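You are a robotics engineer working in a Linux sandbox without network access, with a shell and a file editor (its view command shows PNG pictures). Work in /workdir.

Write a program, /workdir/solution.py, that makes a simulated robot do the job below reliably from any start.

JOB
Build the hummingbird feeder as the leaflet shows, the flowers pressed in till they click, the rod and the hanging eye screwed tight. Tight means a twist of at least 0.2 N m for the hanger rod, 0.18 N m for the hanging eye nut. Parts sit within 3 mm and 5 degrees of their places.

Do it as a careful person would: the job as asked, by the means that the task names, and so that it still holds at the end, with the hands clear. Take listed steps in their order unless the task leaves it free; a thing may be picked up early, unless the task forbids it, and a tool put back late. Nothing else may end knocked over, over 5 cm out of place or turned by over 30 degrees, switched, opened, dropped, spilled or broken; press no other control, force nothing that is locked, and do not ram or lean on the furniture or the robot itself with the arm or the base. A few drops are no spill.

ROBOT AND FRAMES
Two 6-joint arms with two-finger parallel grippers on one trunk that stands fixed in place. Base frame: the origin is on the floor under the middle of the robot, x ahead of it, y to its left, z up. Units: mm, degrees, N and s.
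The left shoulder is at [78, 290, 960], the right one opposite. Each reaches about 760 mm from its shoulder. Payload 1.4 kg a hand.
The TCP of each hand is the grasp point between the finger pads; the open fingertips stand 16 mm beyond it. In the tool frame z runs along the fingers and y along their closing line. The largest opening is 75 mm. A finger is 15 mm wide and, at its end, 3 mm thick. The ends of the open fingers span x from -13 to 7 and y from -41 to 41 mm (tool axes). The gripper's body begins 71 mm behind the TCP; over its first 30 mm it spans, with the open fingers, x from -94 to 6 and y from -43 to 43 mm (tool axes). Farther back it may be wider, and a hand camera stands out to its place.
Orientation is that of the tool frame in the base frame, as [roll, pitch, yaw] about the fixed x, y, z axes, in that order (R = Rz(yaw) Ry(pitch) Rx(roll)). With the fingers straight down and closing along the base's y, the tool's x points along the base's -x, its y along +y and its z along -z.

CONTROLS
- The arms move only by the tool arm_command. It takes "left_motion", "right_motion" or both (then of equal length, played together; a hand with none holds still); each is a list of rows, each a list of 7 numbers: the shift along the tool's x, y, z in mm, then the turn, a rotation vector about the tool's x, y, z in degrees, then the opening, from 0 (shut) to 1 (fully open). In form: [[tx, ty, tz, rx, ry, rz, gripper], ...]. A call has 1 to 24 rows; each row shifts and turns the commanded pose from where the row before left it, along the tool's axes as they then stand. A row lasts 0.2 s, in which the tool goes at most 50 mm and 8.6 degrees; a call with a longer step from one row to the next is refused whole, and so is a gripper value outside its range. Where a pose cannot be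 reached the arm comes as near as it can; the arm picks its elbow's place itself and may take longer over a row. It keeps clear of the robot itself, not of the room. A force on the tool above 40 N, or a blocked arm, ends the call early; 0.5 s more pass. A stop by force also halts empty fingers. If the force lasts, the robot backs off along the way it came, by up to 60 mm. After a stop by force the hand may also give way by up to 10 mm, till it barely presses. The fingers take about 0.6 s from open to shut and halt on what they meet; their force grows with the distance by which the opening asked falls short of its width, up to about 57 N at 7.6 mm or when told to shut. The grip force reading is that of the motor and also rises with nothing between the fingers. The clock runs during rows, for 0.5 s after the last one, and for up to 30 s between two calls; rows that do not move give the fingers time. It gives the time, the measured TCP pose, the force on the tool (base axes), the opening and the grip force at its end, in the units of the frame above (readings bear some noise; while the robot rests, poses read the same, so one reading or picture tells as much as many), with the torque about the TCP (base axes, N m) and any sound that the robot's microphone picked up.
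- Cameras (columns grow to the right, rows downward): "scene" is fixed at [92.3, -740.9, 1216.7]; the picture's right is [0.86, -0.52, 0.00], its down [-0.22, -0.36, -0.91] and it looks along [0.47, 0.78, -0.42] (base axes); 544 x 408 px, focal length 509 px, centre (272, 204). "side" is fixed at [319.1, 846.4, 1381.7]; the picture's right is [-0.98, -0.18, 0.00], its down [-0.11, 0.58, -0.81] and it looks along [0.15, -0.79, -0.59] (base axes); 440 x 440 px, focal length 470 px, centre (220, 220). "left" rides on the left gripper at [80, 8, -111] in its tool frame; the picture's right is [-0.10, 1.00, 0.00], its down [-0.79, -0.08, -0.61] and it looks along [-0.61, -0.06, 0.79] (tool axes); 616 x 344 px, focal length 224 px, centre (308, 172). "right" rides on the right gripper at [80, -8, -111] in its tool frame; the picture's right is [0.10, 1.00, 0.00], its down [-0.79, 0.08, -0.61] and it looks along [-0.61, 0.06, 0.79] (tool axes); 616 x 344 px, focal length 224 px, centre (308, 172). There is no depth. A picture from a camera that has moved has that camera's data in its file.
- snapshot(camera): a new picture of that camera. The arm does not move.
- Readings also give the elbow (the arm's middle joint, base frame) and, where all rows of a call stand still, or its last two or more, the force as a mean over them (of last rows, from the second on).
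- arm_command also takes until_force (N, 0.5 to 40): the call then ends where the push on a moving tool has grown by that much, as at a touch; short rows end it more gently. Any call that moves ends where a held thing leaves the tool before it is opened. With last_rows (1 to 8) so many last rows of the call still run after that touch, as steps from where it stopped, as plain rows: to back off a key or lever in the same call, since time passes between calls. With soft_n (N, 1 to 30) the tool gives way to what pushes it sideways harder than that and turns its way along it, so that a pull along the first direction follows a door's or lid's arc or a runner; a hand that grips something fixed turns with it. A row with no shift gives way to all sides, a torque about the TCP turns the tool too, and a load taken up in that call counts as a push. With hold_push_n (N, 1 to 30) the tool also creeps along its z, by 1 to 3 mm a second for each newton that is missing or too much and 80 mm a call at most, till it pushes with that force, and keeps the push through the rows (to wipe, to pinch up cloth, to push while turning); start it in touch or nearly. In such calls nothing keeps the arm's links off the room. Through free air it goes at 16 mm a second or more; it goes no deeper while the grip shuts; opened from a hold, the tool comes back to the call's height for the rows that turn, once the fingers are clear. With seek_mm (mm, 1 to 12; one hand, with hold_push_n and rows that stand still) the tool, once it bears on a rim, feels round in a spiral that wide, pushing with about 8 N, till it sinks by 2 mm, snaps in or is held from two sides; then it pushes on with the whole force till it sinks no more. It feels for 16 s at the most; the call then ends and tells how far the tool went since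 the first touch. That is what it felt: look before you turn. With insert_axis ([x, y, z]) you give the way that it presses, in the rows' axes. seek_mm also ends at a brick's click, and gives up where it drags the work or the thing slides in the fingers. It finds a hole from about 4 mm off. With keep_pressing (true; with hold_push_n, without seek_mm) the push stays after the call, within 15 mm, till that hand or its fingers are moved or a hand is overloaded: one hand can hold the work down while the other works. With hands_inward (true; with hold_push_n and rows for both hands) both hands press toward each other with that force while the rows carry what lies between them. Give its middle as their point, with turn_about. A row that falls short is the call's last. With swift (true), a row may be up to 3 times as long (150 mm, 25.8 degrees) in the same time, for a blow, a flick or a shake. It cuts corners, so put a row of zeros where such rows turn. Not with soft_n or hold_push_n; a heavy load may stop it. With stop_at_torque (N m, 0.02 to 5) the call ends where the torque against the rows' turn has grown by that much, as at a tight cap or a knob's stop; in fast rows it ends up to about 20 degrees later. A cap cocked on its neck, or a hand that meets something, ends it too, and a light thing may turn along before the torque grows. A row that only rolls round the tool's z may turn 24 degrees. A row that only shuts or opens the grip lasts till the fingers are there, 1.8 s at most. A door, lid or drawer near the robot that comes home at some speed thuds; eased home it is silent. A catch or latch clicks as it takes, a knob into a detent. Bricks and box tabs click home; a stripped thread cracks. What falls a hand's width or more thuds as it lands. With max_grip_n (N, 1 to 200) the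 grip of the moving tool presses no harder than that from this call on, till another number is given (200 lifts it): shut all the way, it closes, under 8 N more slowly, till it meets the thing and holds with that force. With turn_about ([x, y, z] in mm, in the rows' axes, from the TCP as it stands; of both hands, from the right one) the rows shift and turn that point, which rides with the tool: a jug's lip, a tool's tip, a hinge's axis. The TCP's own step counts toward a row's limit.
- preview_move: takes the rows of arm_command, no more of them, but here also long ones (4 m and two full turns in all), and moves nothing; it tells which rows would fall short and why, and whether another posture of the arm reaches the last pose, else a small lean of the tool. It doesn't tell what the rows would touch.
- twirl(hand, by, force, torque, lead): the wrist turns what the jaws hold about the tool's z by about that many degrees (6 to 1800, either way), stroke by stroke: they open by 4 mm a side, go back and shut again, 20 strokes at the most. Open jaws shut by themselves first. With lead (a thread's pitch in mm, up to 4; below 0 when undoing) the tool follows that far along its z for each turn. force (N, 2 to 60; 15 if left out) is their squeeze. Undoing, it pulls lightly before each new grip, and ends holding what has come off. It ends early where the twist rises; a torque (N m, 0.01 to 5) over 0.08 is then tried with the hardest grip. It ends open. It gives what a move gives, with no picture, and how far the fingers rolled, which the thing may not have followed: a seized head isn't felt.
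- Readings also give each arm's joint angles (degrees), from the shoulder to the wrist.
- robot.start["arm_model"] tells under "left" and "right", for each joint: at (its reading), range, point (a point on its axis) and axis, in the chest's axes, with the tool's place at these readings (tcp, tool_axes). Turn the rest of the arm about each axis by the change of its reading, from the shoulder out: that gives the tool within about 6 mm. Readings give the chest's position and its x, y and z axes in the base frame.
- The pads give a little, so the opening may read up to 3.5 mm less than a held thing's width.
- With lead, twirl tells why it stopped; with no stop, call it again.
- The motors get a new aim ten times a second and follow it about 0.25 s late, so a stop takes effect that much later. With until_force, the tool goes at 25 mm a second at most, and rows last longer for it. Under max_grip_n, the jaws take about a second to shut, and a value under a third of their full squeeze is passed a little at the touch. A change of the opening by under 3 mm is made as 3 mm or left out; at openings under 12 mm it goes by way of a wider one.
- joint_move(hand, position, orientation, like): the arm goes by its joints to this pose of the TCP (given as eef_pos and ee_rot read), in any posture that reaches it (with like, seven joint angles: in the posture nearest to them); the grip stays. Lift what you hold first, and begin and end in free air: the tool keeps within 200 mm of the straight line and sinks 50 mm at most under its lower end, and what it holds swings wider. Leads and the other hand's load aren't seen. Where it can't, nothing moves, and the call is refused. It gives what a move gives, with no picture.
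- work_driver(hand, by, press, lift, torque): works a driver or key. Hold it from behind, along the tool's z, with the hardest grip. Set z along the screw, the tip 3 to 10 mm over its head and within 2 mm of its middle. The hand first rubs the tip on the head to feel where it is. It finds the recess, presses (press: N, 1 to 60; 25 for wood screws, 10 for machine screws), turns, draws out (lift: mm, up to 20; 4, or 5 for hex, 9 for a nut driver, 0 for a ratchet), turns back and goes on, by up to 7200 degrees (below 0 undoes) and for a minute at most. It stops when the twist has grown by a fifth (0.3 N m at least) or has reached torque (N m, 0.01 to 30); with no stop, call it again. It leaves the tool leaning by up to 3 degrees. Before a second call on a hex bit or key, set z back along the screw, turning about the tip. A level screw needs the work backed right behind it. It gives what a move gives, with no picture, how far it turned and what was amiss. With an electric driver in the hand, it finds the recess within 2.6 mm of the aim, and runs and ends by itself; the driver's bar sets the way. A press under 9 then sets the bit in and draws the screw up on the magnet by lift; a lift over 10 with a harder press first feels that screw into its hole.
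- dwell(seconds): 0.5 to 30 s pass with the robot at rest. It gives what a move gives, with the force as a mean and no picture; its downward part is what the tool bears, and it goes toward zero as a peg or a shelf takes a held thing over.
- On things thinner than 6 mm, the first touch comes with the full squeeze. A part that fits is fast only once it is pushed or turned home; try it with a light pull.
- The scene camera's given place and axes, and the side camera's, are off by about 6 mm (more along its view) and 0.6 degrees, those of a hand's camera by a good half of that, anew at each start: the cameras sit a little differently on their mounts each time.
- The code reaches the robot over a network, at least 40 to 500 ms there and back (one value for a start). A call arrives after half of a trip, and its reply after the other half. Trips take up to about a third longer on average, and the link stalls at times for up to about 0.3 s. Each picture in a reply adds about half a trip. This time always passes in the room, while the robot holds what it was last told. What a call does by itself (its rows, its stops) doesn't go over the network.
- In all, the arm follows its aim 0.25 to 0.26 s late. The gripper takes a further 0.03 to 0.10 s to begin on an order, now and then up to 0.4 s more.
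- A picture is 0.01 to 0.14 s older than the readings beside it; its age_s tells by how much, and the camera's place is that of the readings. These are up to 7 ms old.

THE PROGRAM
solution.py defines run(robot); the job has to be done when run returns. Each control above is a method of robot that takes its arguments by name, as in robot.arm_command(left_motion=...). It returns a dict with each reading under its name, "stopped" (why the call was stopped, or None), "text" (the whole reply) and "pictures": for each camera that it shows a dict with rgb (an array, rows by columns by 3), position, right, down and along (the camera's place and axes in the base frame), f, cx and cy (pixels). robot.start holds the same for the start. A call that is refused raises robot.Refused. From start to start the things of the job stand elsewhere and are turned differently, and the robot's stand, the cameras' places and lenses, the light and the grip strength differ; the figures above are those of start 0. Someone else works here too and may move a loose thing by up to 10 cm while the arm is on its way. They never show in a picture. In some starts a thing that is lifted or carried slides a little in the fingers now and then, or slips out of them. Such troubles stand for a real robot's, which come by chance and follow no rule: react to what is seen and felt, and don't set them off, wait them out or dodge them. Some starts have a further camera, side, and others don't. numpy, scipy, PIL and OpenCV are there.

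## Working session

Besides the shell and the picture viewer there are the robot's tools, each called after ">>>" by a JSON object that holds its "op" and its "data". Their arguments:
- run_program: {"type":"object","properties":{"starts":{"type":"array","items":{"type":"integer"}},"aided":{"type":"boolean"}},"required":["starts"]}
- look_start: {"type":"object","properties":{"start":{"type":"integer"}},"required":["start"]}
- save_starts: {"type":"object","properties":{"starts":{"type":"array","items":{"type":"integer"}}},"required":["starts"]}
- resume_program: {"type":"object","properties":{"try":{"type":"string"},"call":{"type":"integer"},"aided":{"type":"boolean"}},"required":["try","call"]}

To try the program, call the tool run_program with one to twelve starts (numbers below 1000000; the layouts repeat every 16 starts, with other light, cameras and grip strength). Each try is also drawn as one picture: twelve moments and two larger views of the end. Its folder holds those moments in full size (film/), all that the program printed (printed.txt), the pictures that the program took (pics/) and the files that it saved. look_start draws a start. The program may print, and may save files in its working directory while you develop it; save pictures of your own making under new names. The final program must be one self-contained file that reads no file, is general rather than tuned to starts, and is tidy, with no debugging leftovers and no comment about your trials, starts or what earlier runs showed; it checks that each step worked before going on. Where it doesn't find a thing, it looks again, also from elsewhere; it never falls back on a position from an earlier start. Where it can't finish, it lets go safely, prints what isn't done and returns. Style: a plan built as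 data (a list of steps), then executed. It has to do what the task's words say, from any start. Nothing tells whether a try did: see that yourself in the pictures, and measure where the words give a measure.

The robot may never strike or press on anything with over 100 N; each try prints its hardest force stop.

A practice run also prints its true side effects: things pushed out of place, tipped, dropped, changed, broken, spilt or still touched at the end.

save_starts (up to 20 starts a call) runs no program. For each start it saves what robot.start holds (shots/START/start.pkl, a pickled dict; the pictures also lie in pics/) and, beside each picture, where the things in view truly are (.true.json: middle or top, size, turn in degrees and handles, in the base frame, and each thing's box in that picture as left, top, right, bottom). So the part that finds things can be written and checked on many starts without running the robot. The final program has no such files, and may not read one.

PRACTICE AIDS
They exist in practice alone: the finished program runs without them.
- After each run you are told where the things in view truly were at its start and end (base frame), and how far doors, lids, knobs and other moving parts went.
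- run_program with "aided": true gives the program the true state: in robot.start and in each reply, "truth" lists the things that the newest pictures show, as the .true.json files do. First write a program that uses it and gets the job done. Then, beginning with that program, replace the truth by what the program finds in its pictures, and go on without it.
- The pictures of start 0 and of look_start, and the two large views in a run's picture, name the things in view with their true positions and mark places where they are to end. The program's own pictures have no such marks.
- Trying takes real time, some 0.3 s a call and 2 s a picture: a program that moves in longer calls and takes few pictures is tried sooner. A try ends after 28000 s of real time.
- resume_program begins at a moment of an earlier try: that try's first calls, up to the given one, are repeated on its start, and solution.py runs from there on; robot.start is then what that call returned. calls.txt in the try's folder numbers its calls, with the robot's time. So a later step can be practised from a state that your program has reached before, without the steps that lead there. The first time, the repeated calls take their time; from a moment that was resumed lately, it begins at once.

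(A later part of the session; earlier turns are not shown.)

View /tmp/c.png

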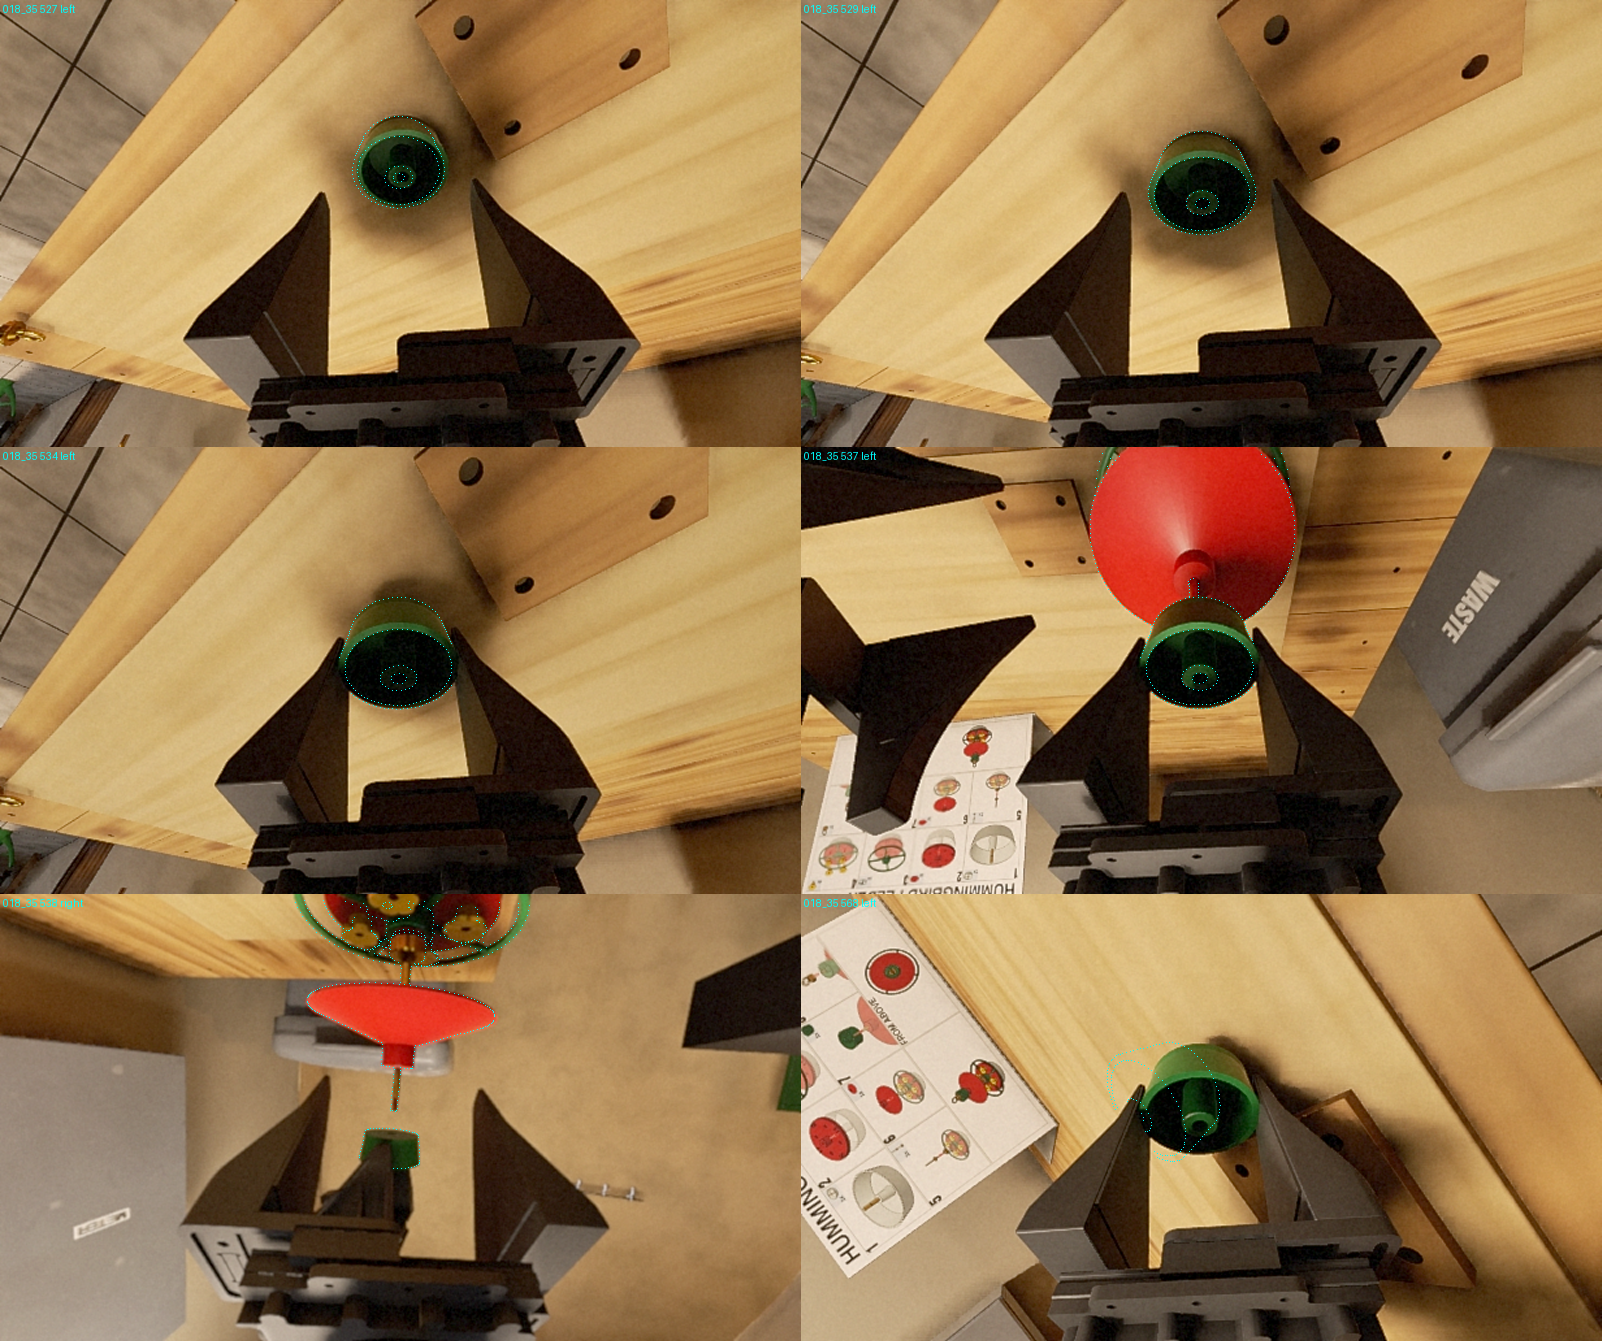

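```bash
cd /workdir/dev; wc -l src/*.py; cat src/a_geometry.py src/b_shapes.py src/c_pictures.py
```

```text
   152 src/a_geometry.py
   144 src/b_shapes.py
   155 src/c_pictures.py
   236 src/d_world.py
   133 src/e_arm.py
   157 src/f_finding.py
   283 src/g_hand.py
   129 src/h_grasps.py
   245 src/i_looking.py
   420 src/j_fitting.py
   182 src/k_screwing.py
    44 src/l_plan.py
  2280 total
"""Builds the hummingbird feeder.

The hand cameras find the parts by fitting their outlines. Every fit also feeds one Kalman filter that
learns where the arms, the cameras and the parts truly are. The plan at the end lists the steps.
Lengths are in mm, angles in degrees; a pose is a 4 x 4 matrix.
"""
from collections import namedtuple
from contextlib import suppress
from functools import cached_property, partial

import cv2
import numpy as np
from scipy.spatial import ConvexHull
from scipy.spatial.transform import Rotation

cv2.setNumThreads(1)
UP = np.array([0.0, 0.0, 1.0])


# ---------------------------------------------------------------- geometry

def norm(v):
    return np.linalg.norm(v, axis=-1)


def unit(v):
    return v / (norm(v)[..., None] + 1e-12)


def ramp(x, low, high):
    return np.clip((x - low) / (high - low), 0, 1)


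def rot(vector):
    vector = np.array(vector, float)
    return Rotation.from_rotvec(vector.reshape(-1, 3), degrees=True).as_matrix().reshape(vector.shape + (3,))


def turn_of(R):
    return Rotation.from_matrix(R.reshape(-1, 3, 3)).as_rotvec(degrees=True).reshape(R.shape[:-1])


def nearest_rotation(columns):
    u, _, vt = np.linalg.svd(np.array(columns, float).T)
    return u @ vt


def frame(p=(0, 0, 0), R=np.eye(3)):
    p, R = np.asarray(p, float), np.asarray(R, float)
    T = np.zeros(np.broadcast_shapes(p.shape[:-1], R.shape[:-2]) + (4, 4))
    T[..., :3, :3], T[..., :3, 3], T[..., 3, 3] = R, p, 1
    return T


def spin(angle):
    return frame(R=rot(np.multiply.outer(angle, UP)))


def inv(T):
    R = T[..., :3, :3].swapaxes(-1, -2)
    return frame(-(R @ T[..., :3, 3:])[..., 0], R)


def put(T, points):
    """Points given in the frame T, in the axes that T itself is given in."""
    points = np.asarray(points, float)
    return points @ T[..., :3, :3].swapaxes(-1, -2) + (T[..., None, :3, 3] if points.ndim > 1 else T[..., :3, 3])


def gap(A, B):
    """Shift and turn from pose A to pose B."""
    return np.concatenate([B[..., :3, 3] - A[..., :3, 3], turn_of(B[..., :3, :3] @ A[..., :3, :3].swapaxes(-1, -2))], -1)


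def moved(T, step):
    return frame(T[..., :3, 3] + step[..., :3], rot(step[..., 3:]) @ T[..., :3, :3])


def raised(T, height):
    return frame(np.multiply.outer(height, UP)) @ T


def lever(arm):
    """Carries a small shift and turn over to a point that lies arm further on."""
    M = np.eye(6)
    M[:3, 3:] = np.radians(np.cross(np.eye(3), arm)).T
    return M


def angle(a, b):
    return np.degrees(np.arccos(np.clip((unit(a) * unit(b)).sum(-1), -1, 1)))


def heading(v):
    return np.degrees(np.arctan2(v[..., 1], v[..., 0]))


def around(angles):
    a = np.radians(angles)
    return np.stack([np.cos(a), np.sin(a), 0 * a], -1)


def circle(radius, centre, count):
    """Points of a level circle, with their tangents and outward directions."""
    out = around(np.arange(count) * 360 / count)
    return radius * out + centre, np.cross(UP, out), out


def line(a, b, step):
    a, b = np.array(a, float), np.array(b, float)
    count = int(norm(b - a) / step) + 1
    return a + np.outer((np.arange(count) + 0.5) / count, b - a), np.tile(unit(b - a), (count, 1))


def hidden(profile, eye, points, through=False):
    """Whether a solid turned about z lies between the eye and each point (through: anywhere on that ray)."""
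    a = np.asarray(profile, float)
    dr, dz = (np.roll(a, -1, 0) - a).T
    dz = np.where(np.abs(dz) < 1e-3, 1e-3, dz)
    d = points - eye
    r0, r1 = a[:, 0] + dr / dz * (eye[2] - a[:, 1]), dr / dz * d[:, 2:]
    A = (d[:, :2] ** 2).sum(1)[:, None] - r1 ** 2
    B = (d[:, :2] @ eye[:2])[:, None] - r0 * r1
    D = B * B - A * (eye[:2] @ eye[:2] - r0 ** 2)
    root, A = np.sqrt(np.maximum(D, 0)), np.where(np.abs(A) < 1e-9, 1e-9, A)
    end = np.inf if through else 1 - 1.5 / norm(d)[:, None]
    hit = np.zeros(len(points), bool)
    for t in ((-B - root) / A, (root - B) / A):
        along = (eye[2] + t * d[:, 2:] - a[:, 1]) / dz
        hit |= ((D > 0) & (along >= 0) & (along <= 1) & (t > 0) & (t < end)).any(1)
    return hit


class Block:
    """A convex piece of the gripper."""

    def __init__(self, *sections):
        self.corners = np.array([(x, y, z) for z, xs, ys in sections for x in xs for y in ys], float)
        self.planes = np.unique(ConvexHull(self.corners).equations.round(6), axis=0)

    def distance(self, poses, points):
        """For each pose of the block, how far it is from the nearest of the points."""
        planes = (self.planes @ inv(poses)).astype(np.float32)
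        return (planes @ np.c_[points, np.ones(len(points))].T.astype(np.float32)).max(-2).min(-1)

    def hides(self, eye, points, margin):
        outside = self.planes[:, :3] @ eye + self.planes[:, 3] - margin
        if outside.max() < 0:
            return np.zeros(len(points), bool)
        closing = (points - eye) @ self.planes[:, :3].T
        t = -outside / np.where(np.abs(closing) < 1e-9, 1e-9, closing)
        return np.where(closing < 0, t, 0).max(1) < np.where(closing < 0, 1, np.minimum(t, 1)).min(1)


# ---------------------------------------------------------------- shapes

FINGER = [Block((16, (6.4, -5.5), (0, 2.7)), (-12, (6.5, -29.5), (0, 7.5))),
          Block((-12, (6.5, -29.5), (0, 7.5)), (-32, (7, -50), (0, 16))),
          Block((-32, (7, -50), (0, 16)), (-50, (7, -92), (0, 25)), (-70, (7, -100), (0, 25)))]
PALM = [Block((-68, (6, -94), (-50, 50)), (-101, (6, -94), (-45, 45))),
        Block((-101, (-10, -95), (-36, 36)), (-270, (10, -95), (-50, 50))),
        Block((-103, (70, 91), (-22, 22)), (-122, (-10, 105), (-22, 22)), (-138, (70, 87), (-22, 22)))]
FINGER_EDGES = [([(6.3, 2.8, 14.9), (6.4, 4.7, 4), (6.5, 7.5, -12), (6.9, 12.4, -24.6)], (0.3, 1, 0)),
                ([(-6.1, 0.2, 13.8), (-17.6, 0.2, 0.5), (-36.4, 1.4, -20.1)], (-0.3, -1, 0)),
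                ([(5.1, 0.3, 15.6), (-6, 0.3, 15.6)], (0, -1, 0.3)),
                ([(5.8, 0.3, 15), (6.5, 2.2, 15.1)], (1, 0, 1))]
TIP = 16.0
BOARD = 9.0
PORT_RADIUS = 44.0
STEM = [(0, 0), (2.6, 0), (3.8, 1.6), (3.8, 8.3), (8, 8.3), (8, 16), (14.2, 21), (0, 21)]


def skin(profile):
    """The contour of a turned solid, whose profile runs anticlockwise in (r, z)."""
    a = np.asarray(profile, float)
    run = np.roll(a, -1, 0) - a
    normal = unit(run[:, ::-1] * (1, -1))

    def contour(eye, step):
        found = []
        for (r, z), along, n, before in zip(a, run, normal, np.roll(normal, 1, 0)):
            if r > 0.5 and before[0] * n[1] - before[1] * n[0] > 0:
                P, T, out = circle(r, z * UP, max(10, int(6.3 * r / step)))
                sight = np.c_[((eye - P) * out).sum(1), (eye - P)[:, 2]]
                keep = (sight @ before > 0) != (sight @ n > 0)
                found.append((P[keep], T[keep], out[keep] * (before + n)[0] + UP * (before + n)[1]))
            if n[0] > 0.05 and norm(along) > 0.7 * step:
                c = (r * n[0] - n[1] * (eye[2] - z)) / (n[0] * norm(eye[:2]) + 1e-6)
                for side in (1, -1) if abs(c) < 1 else ():
                    out = around(heading(eye) + side * np.degrees(np.arccos(c)))
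                    P, T = line(r * out + z * UP, (r + along[0]) * out + (z + along[1]) * UP, step)
                    found.append((P, T, np.tile(n[0] * out + n[1] * UP, (len(P), 1))))
        P, T, O = map(np.concatenate, zip(*found))
        keep = ~hidden(a, eye, P + 0.3 * O, through=True)
        return P[keep], T[keep], O[keep]
    return contour


def rim(radius, centre, hole=False):
    """A circular edge that shows from above."""
    def contour(eye, step):
        P, T, O = circle(radius, np.array(centre, float), max(10, int(6.3 * radius / step)))
        keep = np.full(len(P), eye[2] - centre[2] > 0.25 * norm(eye))
        return P[keep], T[keep], O[keep] * (-1 if hole else 1)
    return contour


def wire(radius, path):
    """Both sides of a round bar along path(step)."""
    def contour(eye, step):
        P, T = path(step)[:2]
        out = unit(np.cross(T, eye - P))
        return np.r_[P + radius * out, P - radius * out], np.r_[T, T], np.r_[out, -out]
    return contour


def petals(eye, step):
    """The flower's outline: its petals and, seen from the side, its stem."""
    found = []
    for way in around(np.arange(6) * 60.0):
        P, T, O = circle(7.0, 9.3 * way + (0, 0, 23.2), max(14, int(50 / step)))
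        P[:, 2] -= 1.8 * ((O @ eye > 0) == (eye[2] > 22))
        found.append([x[O @ way > 0.35] for x in (P, T, O)])
    if eye[2] < 0.88 * norm(eye):
        P, T, O = skin(STEM)(eye, step)
        clear = ~hidden([(0, 21), (16, 21), (16, 23), (0, 23)], eye, P + O, through=True)
        found.append((P[clear], T[clear], O[clear]))
    P, T, O = map(np.concatenate, zip(*found))
    keep = ~hidden(STEM, eye, P + O, through=True)
    return P[keep], T[keep], O[keep]


def eye_loop(step):
    P, T, _ = circle(11.0, 0, max(16, int(70 / step)))
    keep = P[:, 1] > -7
    return P[keep][:, [0, 2, 1]] + (0, 0, 26.4), T[keep][:, [0, 2, 1]]


def finger_contours(width):
    def contour(eye, step):
        found = []
        for side in (1, -1):
            for path, out in FINGER_EDGES:
                path = (np.array(path) + (0, width / 2, 0)) * (1, side, 1)
                for a, b in zip(path, path[1:]):
                    P, T = line(a, b, step / 2)
                    found.append((P, T, np.tile(np.multiply(out, (1, side, 1)), (len(P), 1))))
        return map(np.concatenate, zip(*found))
    return [('dark', contour)]


class Shape:
    """A part in its own frame (origin under its middle, z along its axis), as measured in pictures.

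    solid is its turned body, bars are (radius, path) besides, contours are (look of the edge, contour),
    symmetry is the turn about z after which it looks the same (0: any turn).
    """

    def __init__(self, colour, solid, contours, bars=(), symmetry=0):
        self.colour, self.solid, self.symmetry = colour, np.array(solid, float), symmetry
        self.contours = list(contours) + [(colour, wire(*bar)) for bar in bars]
        cloud = [circle(r, z * UP, int(1.1 * r) + 4)[0] for a, b in zip(solid, solid[1:]) for r, z in (a, *line(a, b, 7)[0])]
        self.cloud = np.concatenate(cloud + [path(5)[0] + r * way for r, path in bars for way in (UP, -UP)])
        self.radius, self.height = norm(self.cloud[:, :2]).max(), self.cloud[:, 2].max()
        self.middle, self.size = self.height / 2 * UP, np.hypot(self.radius, self.height / 2)


def make_shapes():
    basin = [(0, 0), (53.4, 0), (64.2, 33.6), (61, 33.6), (52, 3), (9, 3), (7.5, 36), (3.3, 36), (3.3, 67), (0, 68)]
    cover = [(0, 0), (67.5, 0), (67.5, 9), (12.8, 9), (12.8, 27.8), (0, 27.8)]
    hub = [(13.6, 0), (18.6, 0), (18.6, 15.5), (13.6, 15.5)]
    flower = STEM[:-2] + [(15, 21.5), (15, 23), (0, 23)]
    rod = [(0, 0.5), (14.2, 0.5), (14.2, 12), (8, 12), (3.8, 20), (3.8, 72.5), (11.7, 76.8), (11.7, 79.6), (2.8, 79.6),
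           (2.7, 138), (0, 138.5)]
    roof = [(0, 0), (74.2, 0), (74.2, 2), (13.4, 24.7), (13.4, 43.2), (0, 43.2)]
    cup = [(0, 0), (23.7, 0), (26.7, 23.7), (8, 23.7), (8, 27.7), (0, 27.7)]
    nut = [(0, 0), (7.2, 0), (7.2, 4.2), (13.1, 4.2), (13.1, 11.8), (0, 11.8)]
    spokes = [(3.0, lambda step, way=way: line(22 * way + 2.4 * UP, 78 * way + 2.4 * UP, 1.5 * step))
              for way in around(45.0 + 90 * np.arange(4))]
    ports = [('lit', rim(4.1, PORT_RADIUS * way + 9 * UP, hole=True)) for way in around(90.0 * np.arange(4))]
    return {
        'basin': Shape('white', basin, [('white', rim(64.2, (0, 0, 33.6))), ('any', skin([(0, 0), (53.4, 0), (64.2, 33.6), (0, 33.6)])),
                                        ('brass', wire(3.3, lambda step: line((0, 0, 40), (0, 0, 66), step / 2)))]),
        'cover': Shape('red', cover, [('red', skin(cover)), ('any', rim(4.4, (0, 0, 27.8), hole=True))] + ports, symmetry=90),
        'ring': Shape('green', hub, [('green', skin(hub)), ('any', rim(13.4, (0, 0, 15.5), hole=True))],
                      spokes + [(3.3, lambda step: circle(84.7, 2.8 * UP, int(350 / step)))], symmetry=90),
        'flower': Shape('yellow', flower, [('yellow', petals), ('yellow', rim(3.5, (0, 0, 21.6), hole=True))], symmetry=60),
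        'rod': Shape('brass', rod, [('brass', skin(rod))]),
        'roof': Shape('red', roof, [('red', skin(roof)), ('any', rim(3.2, (0, 0, 43.2), hole=True))]),
        'cup': Shape('green', cup, [('green', skin(cup)), ('any', rim(23.7, (0, 0, 23.7), hole=True)),
                                    ('any', rim(8, (0, 0, 27.7))), ('any', rim(3.3, (0, 0, 27.7), hole=True))]),
        'nut': Shape('brass', nut, [('brass', skin(nut))], [(1.4, eye_loop)], symmetry=180),
    }


SHAPES = make_shapes()


# ---------------------------------------------------------------- pictures

def colour_match(colour, rgb):
    """How much each pixel looks like the named colour, from 0 to 1."""
    r, g, b = rgb[..., 0], rgb[..., 1], rgb[..., 2]
    total, hue = r + g + b + 30, (g - b) / (np.maximum(r - b, 0) + 6)
    if colour == 'red':
        return ramp(hue, 0.36, 0.2) * ramp(r - g, 18, 36)
    if colour == 'green':
        return ramp((g - r) / total, 0, 0.06)
    if colour == 'yellow':
        return ramp((g - b) / (r + 10), 0.42, 0.55) * ramp(hue, 0.62, 0.74) * ramp((g - r) / total, 0.05, 0.02)
    return ramp(b / (np.maximum(r, g) + 5), 0.62, 0.76) * ramp(total, 150, 260)


def brassy(rgb, ground):
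    """Brass has the hue of wood, but less blue than whatever lies around it."""
    r, g, b = rgb[..., 0], rgb[..., 1], rgb[..., 2]
    hue, bluer = (g - b) / (np.maximum(r - b, 0) + 6), (ground[..., 2] + 5) / (ground[..., 0] + 15) - (b + 5) / (r + 15)
    return ramp(bluer, 0.04, 0.16) * ramp(hue, 0.2, 0.33) * ramp(r - g, -8, 4)


def yellower(rgb, ground):
    """In shadow a flower turns brown, but it stays yellower than the wood around it."""
    def tint(colour):
        return (colour[..., 1] - colour[..., 2]) / (colour[..., 0] + 20)
    return ramp(tint(rgb) - tint(ground), 0.1, 0.22) * ramp(tint(rgb), 0.36, 0.46) * ramp(rgb[..., 0] - rgb[..., 1], -12, 0)


def leaning(colour, rgb):
    """How far each pixel leans to the named colour, whatever the light; a step of 1 is a clear one."""
    r, g, b = rgb[..., 0], rgb[..., 1], rgb[..., 2]
    total = r + g + b + 20
    if colour == 'red':
        return (r - 2 * g + b) / total / 0.25
    if colour == 'green':
        return (g - r) / total / 0.1
    if colour == 'yellow':
        return (np.minimum(r, g) - b) / total / 0.08
    return (b - r) / total / 0.12


LEAST_LEANING = {'red': 0.4, 'green': -1.0, 'yellow': 1.2, 'white': -1.8}


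def edge_match(look, inside, outside):
    """How much the colours on the two sides look like such an edge, from 0 to 1."""
    if look in ('dark', 'lit'):
        brighter = np.log((outside.sum(-1) + 40) / (inside.sum(-1) + 40))
        return ramp(brighter, 0.1, 0.6) if look == 'dark' else ramp(-brighter, 0.03, 0.25)
    contrast = ramp(norm(inside - outside) / np.sqrt(np.minimum(inside.sum(-1) + outside.sum(-1) + 60, 500) / 500), 8, 45)
    if look == 'any':
        return 0.7 * contrast
    if look == 'brass':
        shines = ramp(outside[..., 0], 75, 50) * ramp(inside[..., 0] - outside[..., 0], 6, 20) * ramp(inside[..., 1] - inside[..., 2], 6, 14)
        return np.sqrt(contrast) * (0.35 + 0.65 * np.maximum(brassy(inside, outside), shines)) * (1 - 0.8 * brassy(outside, inside))
    lean = leaning(look, inside)
    step = np.maximum(ramp(lean - leaning(look, outside), 0.25, 1), 0.35 * contrast * ramp(lean - leaning(look, outside), -0.4, 0))
    return np.maximum(colour_match(look, inside) - colour_match(look, outside), step * ramp(lean - LEAST_LEANING[look], 0, 0.6))


Outline = namedtuple('Outline', 'points tangents outward looks')


def whole_outline(contours, eye, spacing):
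    """Points on the contours as the eye sees them, spacing (radians) apart."""
    found = [(*contour(eye, spacing * norm(eye)), look) for look, contour in contours]
    return Outline(*(np.concatenate([piece[i] for piece in found]) for i in range(3)),
                   np.concatenate([np.full(len(piece[0]), piece[3]) for piece in found]))


class Picture:
    """One picture of a hand's camera. Points are given in the camera's axes."""

    def __init__(self, camera, data):
        self.camera, self.rgb, self.f = camera, data['rgb'].astype(np.float32), data['f']
        self.centre, self.size = np.array([data['cx'], data['cy']]) - 0.5, np.array(self.rgb.shape[1::-1])

    @cached_property
    def smooth(self):
        return cv2.GaussianBlur(self.rgb, (0, 0), 0.7)

    @cached_property
    def ground(self):
        return cv2.medianBlur(self.smooth.astype(np.uint8), 61).astype(np.float32)

    def pixel(self, points):
        return self.centre + self.f * points[..., :2] / np.maximum(points[..., 2:], 1)

    def ray(self, pixel):
        return unit(np.append((pixel - self.centre) / self.f, 1))

    def within(self, points, border=4):
        pixel = self.pixel(points)
        return (points[..., 2] > 20) & ((pixel > border) & (pixel < self.size - 1 - border)).all(-1)

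    def sample(self, pixel, exact=False):
        image, how = (self.rgb, cv2.INTER_CUBIC) if exact else (self.smooth, cv2.INTER_LINEAR)
        return np.maximum(cv2.remap(image, pixel.astype(np.float32), None, how, borderMode=cv2.BORDER_REPLICATE), 0)

    def normals(self, C, outline):
        points = put(C, outline.points)
        pixel = self.pixel(points)
        along, out = (self.pixel(points + 0.1 * way @ C[:3, :3].T) - pixel for way in (outline.tangents, outline.outward))
        normal = unit(along[:, ::-1] * (-1, 1))
        return points, pixel, normal * np.sign((out * normal).sum(1))[:, None]

    def scores(self, C, outline, shifts, spread):
        """How well the outline, at pose C and moved by each of the shifts, lies on edges."""
        points, _, normal = self.normals(C, outline)
        points = points + shifts[:, None]
        pixel, seen = self.pixel(points), self.within(points)
        inside, outside = self.sample(pixel - spread * normal), self.sample(pixel + spread * normal)
        total = sum((edge_match(look, inside[:, k], outside[:, k]) * seen[:, k]).sum(1)
                    for look in set(outline.looks) for k in [outline.looks == look])
        return total / np.maximum(seen.sum(1), 0.6 * len(normal))

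    def edges(self, pixel, normal, looks, reach):
        """Along each normal, the offset of the best edge within reach (pixels) and how good it is."""
        offsets = np.arange(-reach - 2, reach + 2.1, 0.5)
        strip, beside = pixel[:, None] + offsets[:, None] * normal[:, None], 0.7 * normal[:, None, ::-1] * (-1, 1)
        rgb = (self.sample(strip + beside, True) + self.sample(strip - beside, True)) / 2
        slope = norm(rgb[:, 2:] - rgb[:, :-2])
        before, at, after = slope[:, 2:-4], slope[:, 3:-3], slope[:, 4:-2]
        match = np.zeros(at.shape)
        for look in set(looks):
            k = looks == look
            match[k] = edge_match(look, rgb[k, 1:-7], rgb[k, 7:-1])
        match *= (at >= before) & (at > after)
        best = np.arange(len(at)), (match * at / (at + 20) * np.exp(-0.5 * (offsets[4:-4] / reach) ** 2)).argmax(1)
        a, b, c = before[best], at[best], after[best]
        return offsets[4:-4][best[1]] + np.clip(0.25 * (a - c) / np.minimum(a - 2 * b + c, -1e-6), -0.5, 0.5), match[best]

    def blobs(self, colour):
        """Middle pixel and area of each patch of a colour, the largest first."""
        if colour == 'brass':
            match = brassy(self.smooth, self.ground) * ramp(norm(self.smooth - self.ground), 25, 45) * (self.ground[..., 0] > 50)
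        else:
            match = colour_match(colour, self.smooth)
        on_wood = self.ground[..., 0] > 1.3 * self.ground[..., 2] + 15
        if colour == 'yellow':
            match = np.maximum(match, yellower(self.smooth, self.ground) * on_wood)
        if colour == 'green':
            match = np.maximum(match, ramp(leaning(colour, self.smooth), -0.3, 0.5) * ramp(self.smooth[..., 1] - self.smooth[..., 2], 1, 6) * on_wood)
        mask = cv2.morphologyEx((match > 0.5).astype(np.uint8), cv2.MORPH_CLOSE, np.ones((3, 3)))
        _, _, stats, middles = cv2.connectedComponentsWithStats(mask)
        return [(middles[i], stats[i, 4]) for i in np.argsort(-stats[:, 4]) if i and stats[i, 4] > 12]

    def detail(self, pixel, radius):
        """How much the brightness changes around a pixel in the direction in which it changes least."""
        patch = cv2.getRectSubPix(self.smooth.sum(-1), (2 * int(radius) + 3,) * 2, tuple(pixel))
        slopes = np.reshape(np.gradient(np.log(patch + 40)), (2, -1))
        return np.sqrt(np.linalg.eigvalsh(slopes @ slopes.T / slopes.shape[1])[0]) * np.sqrt(radius / 8)
```

```bash
cd /workdir/dev; cat src/d_world.py src/e_arm.py
```

```text
# ---------------------------------------------------------------- what is where

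Fit = namedtuple('Fit', 'state rows misses quality count')


class Body:
    """A camera or a part: an uncertain pose in the frame of its parent (None: the room)."""

    def __init__(self, world, parent, base, doubt, kind=None):
        self.world, self.parent, self.base, self.kind = world, parent, base, kind
        self.at = world.unknowns(doubt)
        self.known = self.sure = self.fitted = self.level = False

    @property
    def shape(self):
        return SHAPES[self.kind]

    @property
    def local(self):
        return moved(self.base, self.world.state[self.at])

    @property
    def pose(self):
        return self.parent.pose @ self.local if self.parent else self.local

    @property
    def place(self):
        return self.pose[:3, 3]

    @property
    def carried(self):
        return isinstance(self.parent, Arm) or self.parent is not None and self.parent.carried

    @property
    def cloud(self):
        """Points on the part and on what is mounted on it, in its own frame."""
        return np.concatenate([self.shape.cloud] + [put(part.local, part.cloud) for part in self.world.things() if part.parent is self])

    def jacobian(self):
        above = self.parent.pose if self.parent else np.eye(4)
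        J = lever(self.place - above[:3, 3]) @ self.parent.jacobian() if self.parent else np.zeros((6, len(self.world.state)))
        J[:, self.at] += np.kron(np.eye(2), above[:3, :3])
        return J

    def put_at(self, local, doubt=None):
        self.base, self.world.state[self.at] = local, 0
        if doubt is not None:
            self.world.forget(self.at, doubt)

    def loosen(self, doubt):
        self.world.spread[self.at, self.at] += np.square(doubt)

    def hand_to(self, parent):
        """From now on it moves with another parent."""
        pose, J = self.pose, self.jacobian()
        self.parent = parent
        self.put_at(inv(parent.pose) @ pose if parent else pose)
        now = self.jacobian()
        own, now[:, self.at] = now[:, self.at].copy(), 0
        F = np.eye(len(self.world.state))
        F[self.at] = own.T @ (J - now)
        self.world.spread = F @ self.world.spread @ F.T


class World:
    """A Kalman filter over the errors of the arms, the mounts of the cameras and the poses of the parts."""

    def __init__(self):
        self.state, self.spread, self.arms, self.parts = np.zeros(0), np.zeros((0, 0)), [], {}
        self.table, self.leads = self.unknowns([12.0], [735.0]), []

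    def unknowns(self, doubt, guess=0.0):
        at = len(self.state) + np.arange(len(doubt))
        self.state, self.spread = np.r_[self.state, guess + np.zeros(len(at))], np.pad(self.spread, (0, len(at)))
        self.spread[at, at] = np.square(doubt)
        return at

    @property
    def board(self):
        return self.state[self.table[0]] + BOARD

    def things(self):
        return [part for part in self.parts.values() if part.known]

    def forget(self, at, doubt, guess=0.0):
        self.state[at] = guess
        self.spread[at] = self.spread[:, at] = 0
        self.spread[at, at] = np.square(doubt)

    def gain(self, rows, spread):
        return np.linalg.solve(rows @ spread @ rows.T + np.eye(len(rows)), rows @ spread).T

    def learn(self, rows, misses):
        """Takes in that rows times the change of the state should be misses, give or take 1."""
        K = self.gain(rows, self.spread)
        self.state = self.state + K @ misses
        self.spread = self.spread - K @ rows @ self.spread
        self.spread = (self.spread + self.spread.T) / 2

    def surprise(self, rows, misses):
        return misses @ np.linalg.solve(rows @ self.spread @ rows.T + np.eye(len(rows)), misses)

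    def seen_from(self, camera, body):
        """The body's pose in the camera's axes, and how that changes with the state."""
        eye, pose, arm = camera.pose, body.pose, camera.parent
        G = np.kron(np.eye(2), eye[:3, :3].T) @ (body.jacobian() - lever(pose[:3, 3] - eye[:3, 3]) @ camera.jacobian())
        sight = unit(inv(camera.local)[:3, 3]) * (body is arm.held)
        G[:3, arm.misjudged] = sight
        return frame(sight * self.state[arm.misjudged]) @ inv(eye) @ pose, G

    def past_parts(self, eye, points, skip):
        """Which of the points no part but skip hides from the eye."""
        clear, sight = np.ones(len(points), bool), unit(points - eye)
        for part in self.things():
            pose = part.pose
            if part is not skip and norm(np.cross(put(pose, part.shape.middle) - eye, sight)).min() < part.shape.size:
                back = inv(pose)
                clear &= ~hidden(part.shape.solid, put(back, eye), put(back, points))
        return clear

    def in_sight(self, eye, points, skip):
        """Which of the points no gripper and no other part hides from the eye."""
        clear = self.past_parts(eye, points, skip)
        for arm in self.arms if not isinstance(skip, Arm) else ():
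            for pose, block in arm.blocks():
                back = inv(pose)
                clear &= ~block.hides(put(back, eye), put(back, points), 1.2)
        return clear

    def outline(self, picture, body, step):
        """The body's contours that the picture should show, a point every step pixels."""
        eye, pose = picture.camera.pose, body.pose
        local = put(inv(pose), eye[:3, 3])
        contours = finger_contours(body.width) if isinstance(body, Arm) else body.shape.contours
        P, T, O, looks = whole_outline(contours, local, step / picture.f)
        keep = picture.within(put(inv(eye) @ pose, P))
        if keep.any():
            keep &= self.in_sight(eye[:3, 3], put(pose, P + 0.5 * O), body)
            if not isinstance(body, Arm):
                keep &= ~hidden(body.shape.solid, local, P + 0.8 * O + 1.5 * unit(local - P))
        return Outline(P[keep], T[keep], O[keep], looks[keep]), keep.mean()

    def search(self, picture, body, spread):
        """Moves the state to where the outline lies best on edges, over the range that the spread allows."""
        C, G = self.seen_from(picture.camera, body)
        outline, _ = self.outline(picture, body, 4)
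        if len(outline.points) < 6:
            return 0
        middle = outline.points.mean(0)
        p = put(C, middle)
        J = picture.f / p[2] * np.c_[np.eye(2), -p[:2] / p[2]]
        carry = (lever(p - C[:3, 3]) @ G)[:3]
        S = J @ carry @ spread @ carry.T @ J.T
        reach = np.clip(2.5 * np.sqrt(np.diag(S)), 1, 70)
        stride = max(1.0, np.sqrt(reach.prod()) / 14)
        grid = np.stack(np.meshgrid(*(np.arange(-(r // stride), r // stride + 1) * stride for r in reach)), -1).reshape(-1, 2)
        K = spread @ carry.T @ J.T @ np.linalg.inv(S + 1e-6 * np.eye(2))
        thinned = Outline(*(x[::len(outline.points) // 70 + 1] for x in outline))
        score = picture.scores(C, thinned, grid @ (carry @ K).T, max(1.4, 0.7 * stride))
        self.state = self.state + K @ grid[(score * (1 - 0.1 * norm(grid / reach) ** 2)).argmax()]
        return reach.max()

    def refine(self, picture, body, start, spread, reaches):
        """Draws the outline onto the edges near it; start and spread tell what was believed before."""
        for i, reach in enumerate(reaches):
            if i == 0 or reach != reaches[i - 1]:
                outline, _ = self.outline(picture, body, 3.5 if reach > 2 else 2.5)
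            if len(outline.points) < 8:
                return None
            C, G = self.seen_from(picture.camera, body)
            P, pixel, normal = picture.normals(C, outline)
            offset, match = picture.edges(pixel, normal, outline.looks, reach)
            pull = picture.f / P[:, 2:] * np.c_[normal, -(normal * P[:, :2]).sum(1) / P[:, 2]]
            J = np.c_[pull, np.radians(np.cross(P - C[:3, 3], pull)), np.ones(len(P))]
            middle, scale = P.mean(0), max(0.003, 0.25 / norm(pixel - pixel.mean(0)).mean())
            floor = np.diag([0.1, 0.1, 0.1, 0.4, 0.4, 0.4]) ** 2 + np.pad(np.outer(middle, middle) * scale ** 2, (0, 3))
            floor = lever(C[:3, 3] - middle) @ floor @ lever(C[:3, 3] - middle).T
            sure, left = min(1, 30 / (match.sum() + 1e-6)) / (0.15 * reach) ** 2, offset
            for _ in range(3):
                weight = match * sure / (1 + (left / (0.3 * reach)) ** 2)
                H, g = J.T @ (weight[:, None] * J), J.T @ (weight * offset)
                H[6, 6] += 1 / 0.25 ** 2
                values, vectors = np.linalg.eigh(H[:6, :6] - np.outer(H[:6, 6], H[6, :6]) / H[6, 6])
                values = np.sqrt(np.maximum(values, 1e-9))
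                A = (vectors * values).T
                soften = np.linalg.inv(np.linalg.cholesky(np.eye(6) + A @ floor @ A.T))
                rows = soften @ A @ G
                misses = soften @ (vectors.T @ (g[:6] - H[:6, 6] * g[6] / H[6, 6]) / values) + rows @ (self.state - start)
                state = start + self.gain(rows, spread) @ misses
                left = offset - J[:, :6] @ G @ (state - self.state)
            self.state = state
        good = match * (np.abs(left) < np.where(outline.looks == 'brass', np.clip(0.9 * picture.f / P[:, 2], 1, 1.8), 1))
        return Fit(state, rows, misses, good.mean(), good.sum())

    def turn_to_fit(self, picture, part):
        """The turn about its axis at which a part's outline fits best."""
        C = inv(picture.camera.pose) @ part.pose
        turns = np.arange(-0.5, 0.5, 3 / part.shape.symmetry / (1 if part.shape.radius > 50 else 0.3)) * part.shape.symmetry
        outlines = (whole_outline(part.shape.contours, inv(C @ spin(turn))[:3, 3], 3 / picture.f) for turn in turns)
        return turns[np.argmax([picture.scores(C @ spin(turn), outline, np.zeros((1, 3)), 1.3)[0]
                                for turn, outline in zip(turns, outlines)])]

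    def best_of(self, body, trials, least, enough):
        """Keeps what the best of the trials makes of the body, if its quality is over least. Returns that quality, or 0."""
        best = start = least, body.base, self.state, self.spread
        for trial in trials:
            body.base, self.state, self.spread = start[1], start[2].copy(), start[3].copy()
            best = max(best, (trial(), body.base, self.state, self.spread), key=lambda outcome: outcome[0])
            if best[0] > enough:
                break
        body.base, self.state, self.spread = best[1:]
        return 0.0 if best is start else best[0]

    def track(self, picture, body, slack=2.0, least=0.35):
        """Measures a body near where it is believed to be, allowing that it has moved by slack. Returns the quality, or 0."""
        if self.outline(picture, body, 8)[1] < 0.2:
            return 0.0
        start, spread = self.state.copy(), self.spread.copy()
        give = np.zeros(len(start))
        if not isinstance(body, Arm):
            loose = body.parent if body.fitted else body
            give[loose.at] = np.square(slack * np.array([1, 1, 0.15, 0.1, 0.1, 1] if loose.parent is None else [1] * 6))
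        vague = self.search(picture, body, spread + np.diag(give)) > 20
        fit = self.refine(picture, body, start, spread + np.diag(give), (9, 9, 4, 4, 2, 2)[0 if vague else 2:])
        self.state = start
        if fit is None or fit.quality < least or fit.count < 6:
            return 0.0
        if self.surprise(fit.rows, fit.misses) > 16:
            self.spread = spread + np.diag(give)
            if self.surprise(fit.rows, fit.misses) > 40:
                self.spread = spread
                return 0.0
        self.learn(fit.rows, fit.misses)
        return fit.quality


# ---------------------------------------------------------------- arms

JOINTS = [0, 1, 3, 4, 5, 6]
LEAST_BEND = 28.5


def read_pose(reading, side):
    return frame(reading[side + '_eef_pos'], Rotation.from_euler('xyz', reading[side + '_ee_rot'], degrees=True).as_matrix())


class Chain:
    """An arm as its motors know it. Takes one set of joint angles or many."""

    def __init__(self, start, side):
        model, chest = start['arm_model'][side], np.array(start['chest position'], float)
        self.zero, self.limits = np.array(model['at'])[JOINTS], np.array(model['range'], float)[JOINTS].T
        self.limits[0, 2] = LEAST_BEND
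        self.points, self.axes = np.array(model['point'])[JOINTS] + chest, unit(np.array(model['axis'])[JOINTS])
        self.tool = frame(model['tcp'] + chest, nearest_rotation(model['tool_axes']))
        self.twists = np.zeros((6, 4, 4))
        self.twists[:, :3, :3] = np.cross(np.eye(3), self.axes[:, None])
        self.twists[:, :3, 3] = np.cross(self.points, self.axes)

    def links(self, q):
        """The tool's pose, and a point and the axis of each joint."""
        a = np.radians(q - self.zero)[..., None, None]
        E = np.eye(4) + np.sin(a) * self.twists + (1 - np.cos(a)) * (self.twists @ self.twists)
        for i in range(1, 6):
            E[..., i, :, :] = E[..., i - 1, :, :] @ E[..., i, :, :]
        R = E[..., :3, :3]
        return E[..., 5, :, :] @ self.tool, (R @ self.points[..., None])[..., 0] + E[..., :3, 3], (R @ self.axes[..., None])[..., 0]

    def jacobian(self, q):
        T, points, axes = self.links(q)
        return T, np.concatenate([np.radians(np.cross(axes, T[..., None, :3, 3] - points)), axes], -1).swapaxes(-1, -2)

    def loads(self, q):
        """How hard the gripper's weight pulls on each joint."""
        T, points, axes = self.links(q)
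        return (np.cross(put(T, (-40, 0, -80))[..., None, :] - points, -UP) * axes).sum(-1) / 160

    def solve(self, T, q):
        """Joint angles near q for the pose, and by how much they miss it."""
        q = np.broadcast_to(np.maximum(q, self.limits[0] - 12), T.shape[:-2] + (6,))
        for _ in range(14):
            F, J = self.jacobian(q)
            miss = gap(F, T)
            if np.abs(miss).max() < 2e-3:
                break
            Jt = J.swapaxes(-1, -2)
            step = np.linalg.solve(Jt @ J + 1e-3 * np.eye(6), Jt @ miss[..., None])[..., 0]
            q = q + step * np.minimum(1, 35 / (np.abs(step).max(-1, keepdims=True) + 1e-9))
            q = np.clip(q, self.limits[0] - 12, self.limits[1] + 12)
        return q, np.abs(miss).max(-1)


class Arm:
    """An arm as it truly stands: its joints are offset, have play and bend under the gripper's weight.

    Its camera always has the same view of a held part, so it misjudges that part's distance by the same amount each time.
    """
    PLAY = np.array([0.12, 0.06, 0.06, 0.08, 0.1, 0.15])

    def __init__(self, world, start, side):
        self.world, self.side, self.chain = world, side, Chain(start, side)
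        self.offset = world.unknowns([1.0, 1.0, 1.0, 1.8, 1.8, 4.0])
        self.play = world.unknowns(self.PLAY)
        self.bend = world.unknowns([0, 0.12, 0.12, 0.3, 0.4, 0], np.array([0, 0.05, 0.08, 0.7, 0.5, 0]))
        self.shoulder = Body(world, None, frame(self.chain.points[0]), [2, 2, 2, 0.6, 0.6, 0])
        picture = start['pictures'][side]
        eye = frame(picture['position'], nearest_rotation([picture['right'], picture['down'], picture['along']]))
        self.camera = Body(world, self, inv(read_pose(start, side)) @ eye, [3, 3, 3, 0.35, 0.35, 0.35])
        self.q, self.held, self.misjudged = self.chain.zero, None, world.unknowns([0.0])[0]
        self.read(start)
        world.arms.append(self)

    def read(self, reading):
        """Takes in a reading; the tool's pose in it is finer than its joint angles."""
        q = np.array(reading[self.side + '_joint angles'])[JOINTS]
        T, J = self.chain.jacobian(q)
        weight = np.array([0.3, 0.3, 0.3, 1, 1, 1])
        J = weight[:, None] * J
        q = q + np.linalg.solve(J.T @ J + np.eye(6), J.T @ (weight * gap(T, read_pose(reading, self.side))))
        travel, world = np.abs(q - self.q), self.world
        kept = np.ones(len(world.state))
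        kept[self.play] = np.exp(-np.maximum(travel - 0.04, 0) / 1.0)
        world.state, world.spread = world.state * kept, world.spread * np.outer(kept, kept)
        world.spread[self.play, self.play] += self.PLAY ** 2 * (1 - kept[self.play] ** 2)
        world.spread[self.offset, self.offset] += 4e-5 * travel
        self.q, self.load, self.width, self.memo = q, self.chain.loads(q), reading[self.side + '_grip_width'], None

    def errors(self, load):
        state = self.world.state
        return state[self.offset] + state[self.play] + state[self.bend] * load

    @property
    def mount(self):
        return self.shoulder.local @ inv(self.shoulder.base)

    def pose_at(self, q):
        return self.mount @ self.chain.links(q + self.errors(self.chain.loads(q)))[0]

    def kinematics(self):
        key = self.world.state[self.offset[0]:self.shoulder.at[-1] + 1].tobytes()
        if self.memo is None or self.memo[0] != key:
            T, J = self.chain.jacobian(self.q + self.errors(self.load))
            self.memo = key, self.mount @ T, J
        return self.memo[1:]

    @property
    def pose(self):
        return self.kinematics()[0]

    def jacobian(self):
        T, by_joint = self.kinematics()
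        J = lever(T[:3, 3] - self.shoulder.place) @ self.shoulder.jacobian()
        J[:, self.offset] = J[:, self.play] = by_joint
        J[:, self.bend] = by_joint * self.load
        return J

    def solve(self, T, near=None):
        """Joint readings that put the tool truly at T, and how far they stay from the joints' ends."""
        q, miss = self.chain.solve(inv(self.mount) @ T, self.q if near is None else near)
        q = q - self.errors(self.chain.loads(q - self.errors(0)))
        room = np.minimum(q - self.chain.limits[0], self.chain.limits[1] - q).min(-1)
        return q, np.where(miss < 0.1, room, -99.0)

    def blocks(self, pose=None, width=None):
        pose, width = self.pose if pose is None else pose, self.width if width is None else width
        jaws = [pose @ frame((0, side * width / 2, 0), np.diag([1.0, side, 1.0])) for side in (1, -1)]
        return [(jaw, block) for jaw in jaws for block in FINGER] + [(pose, block) for block in PALM]
```

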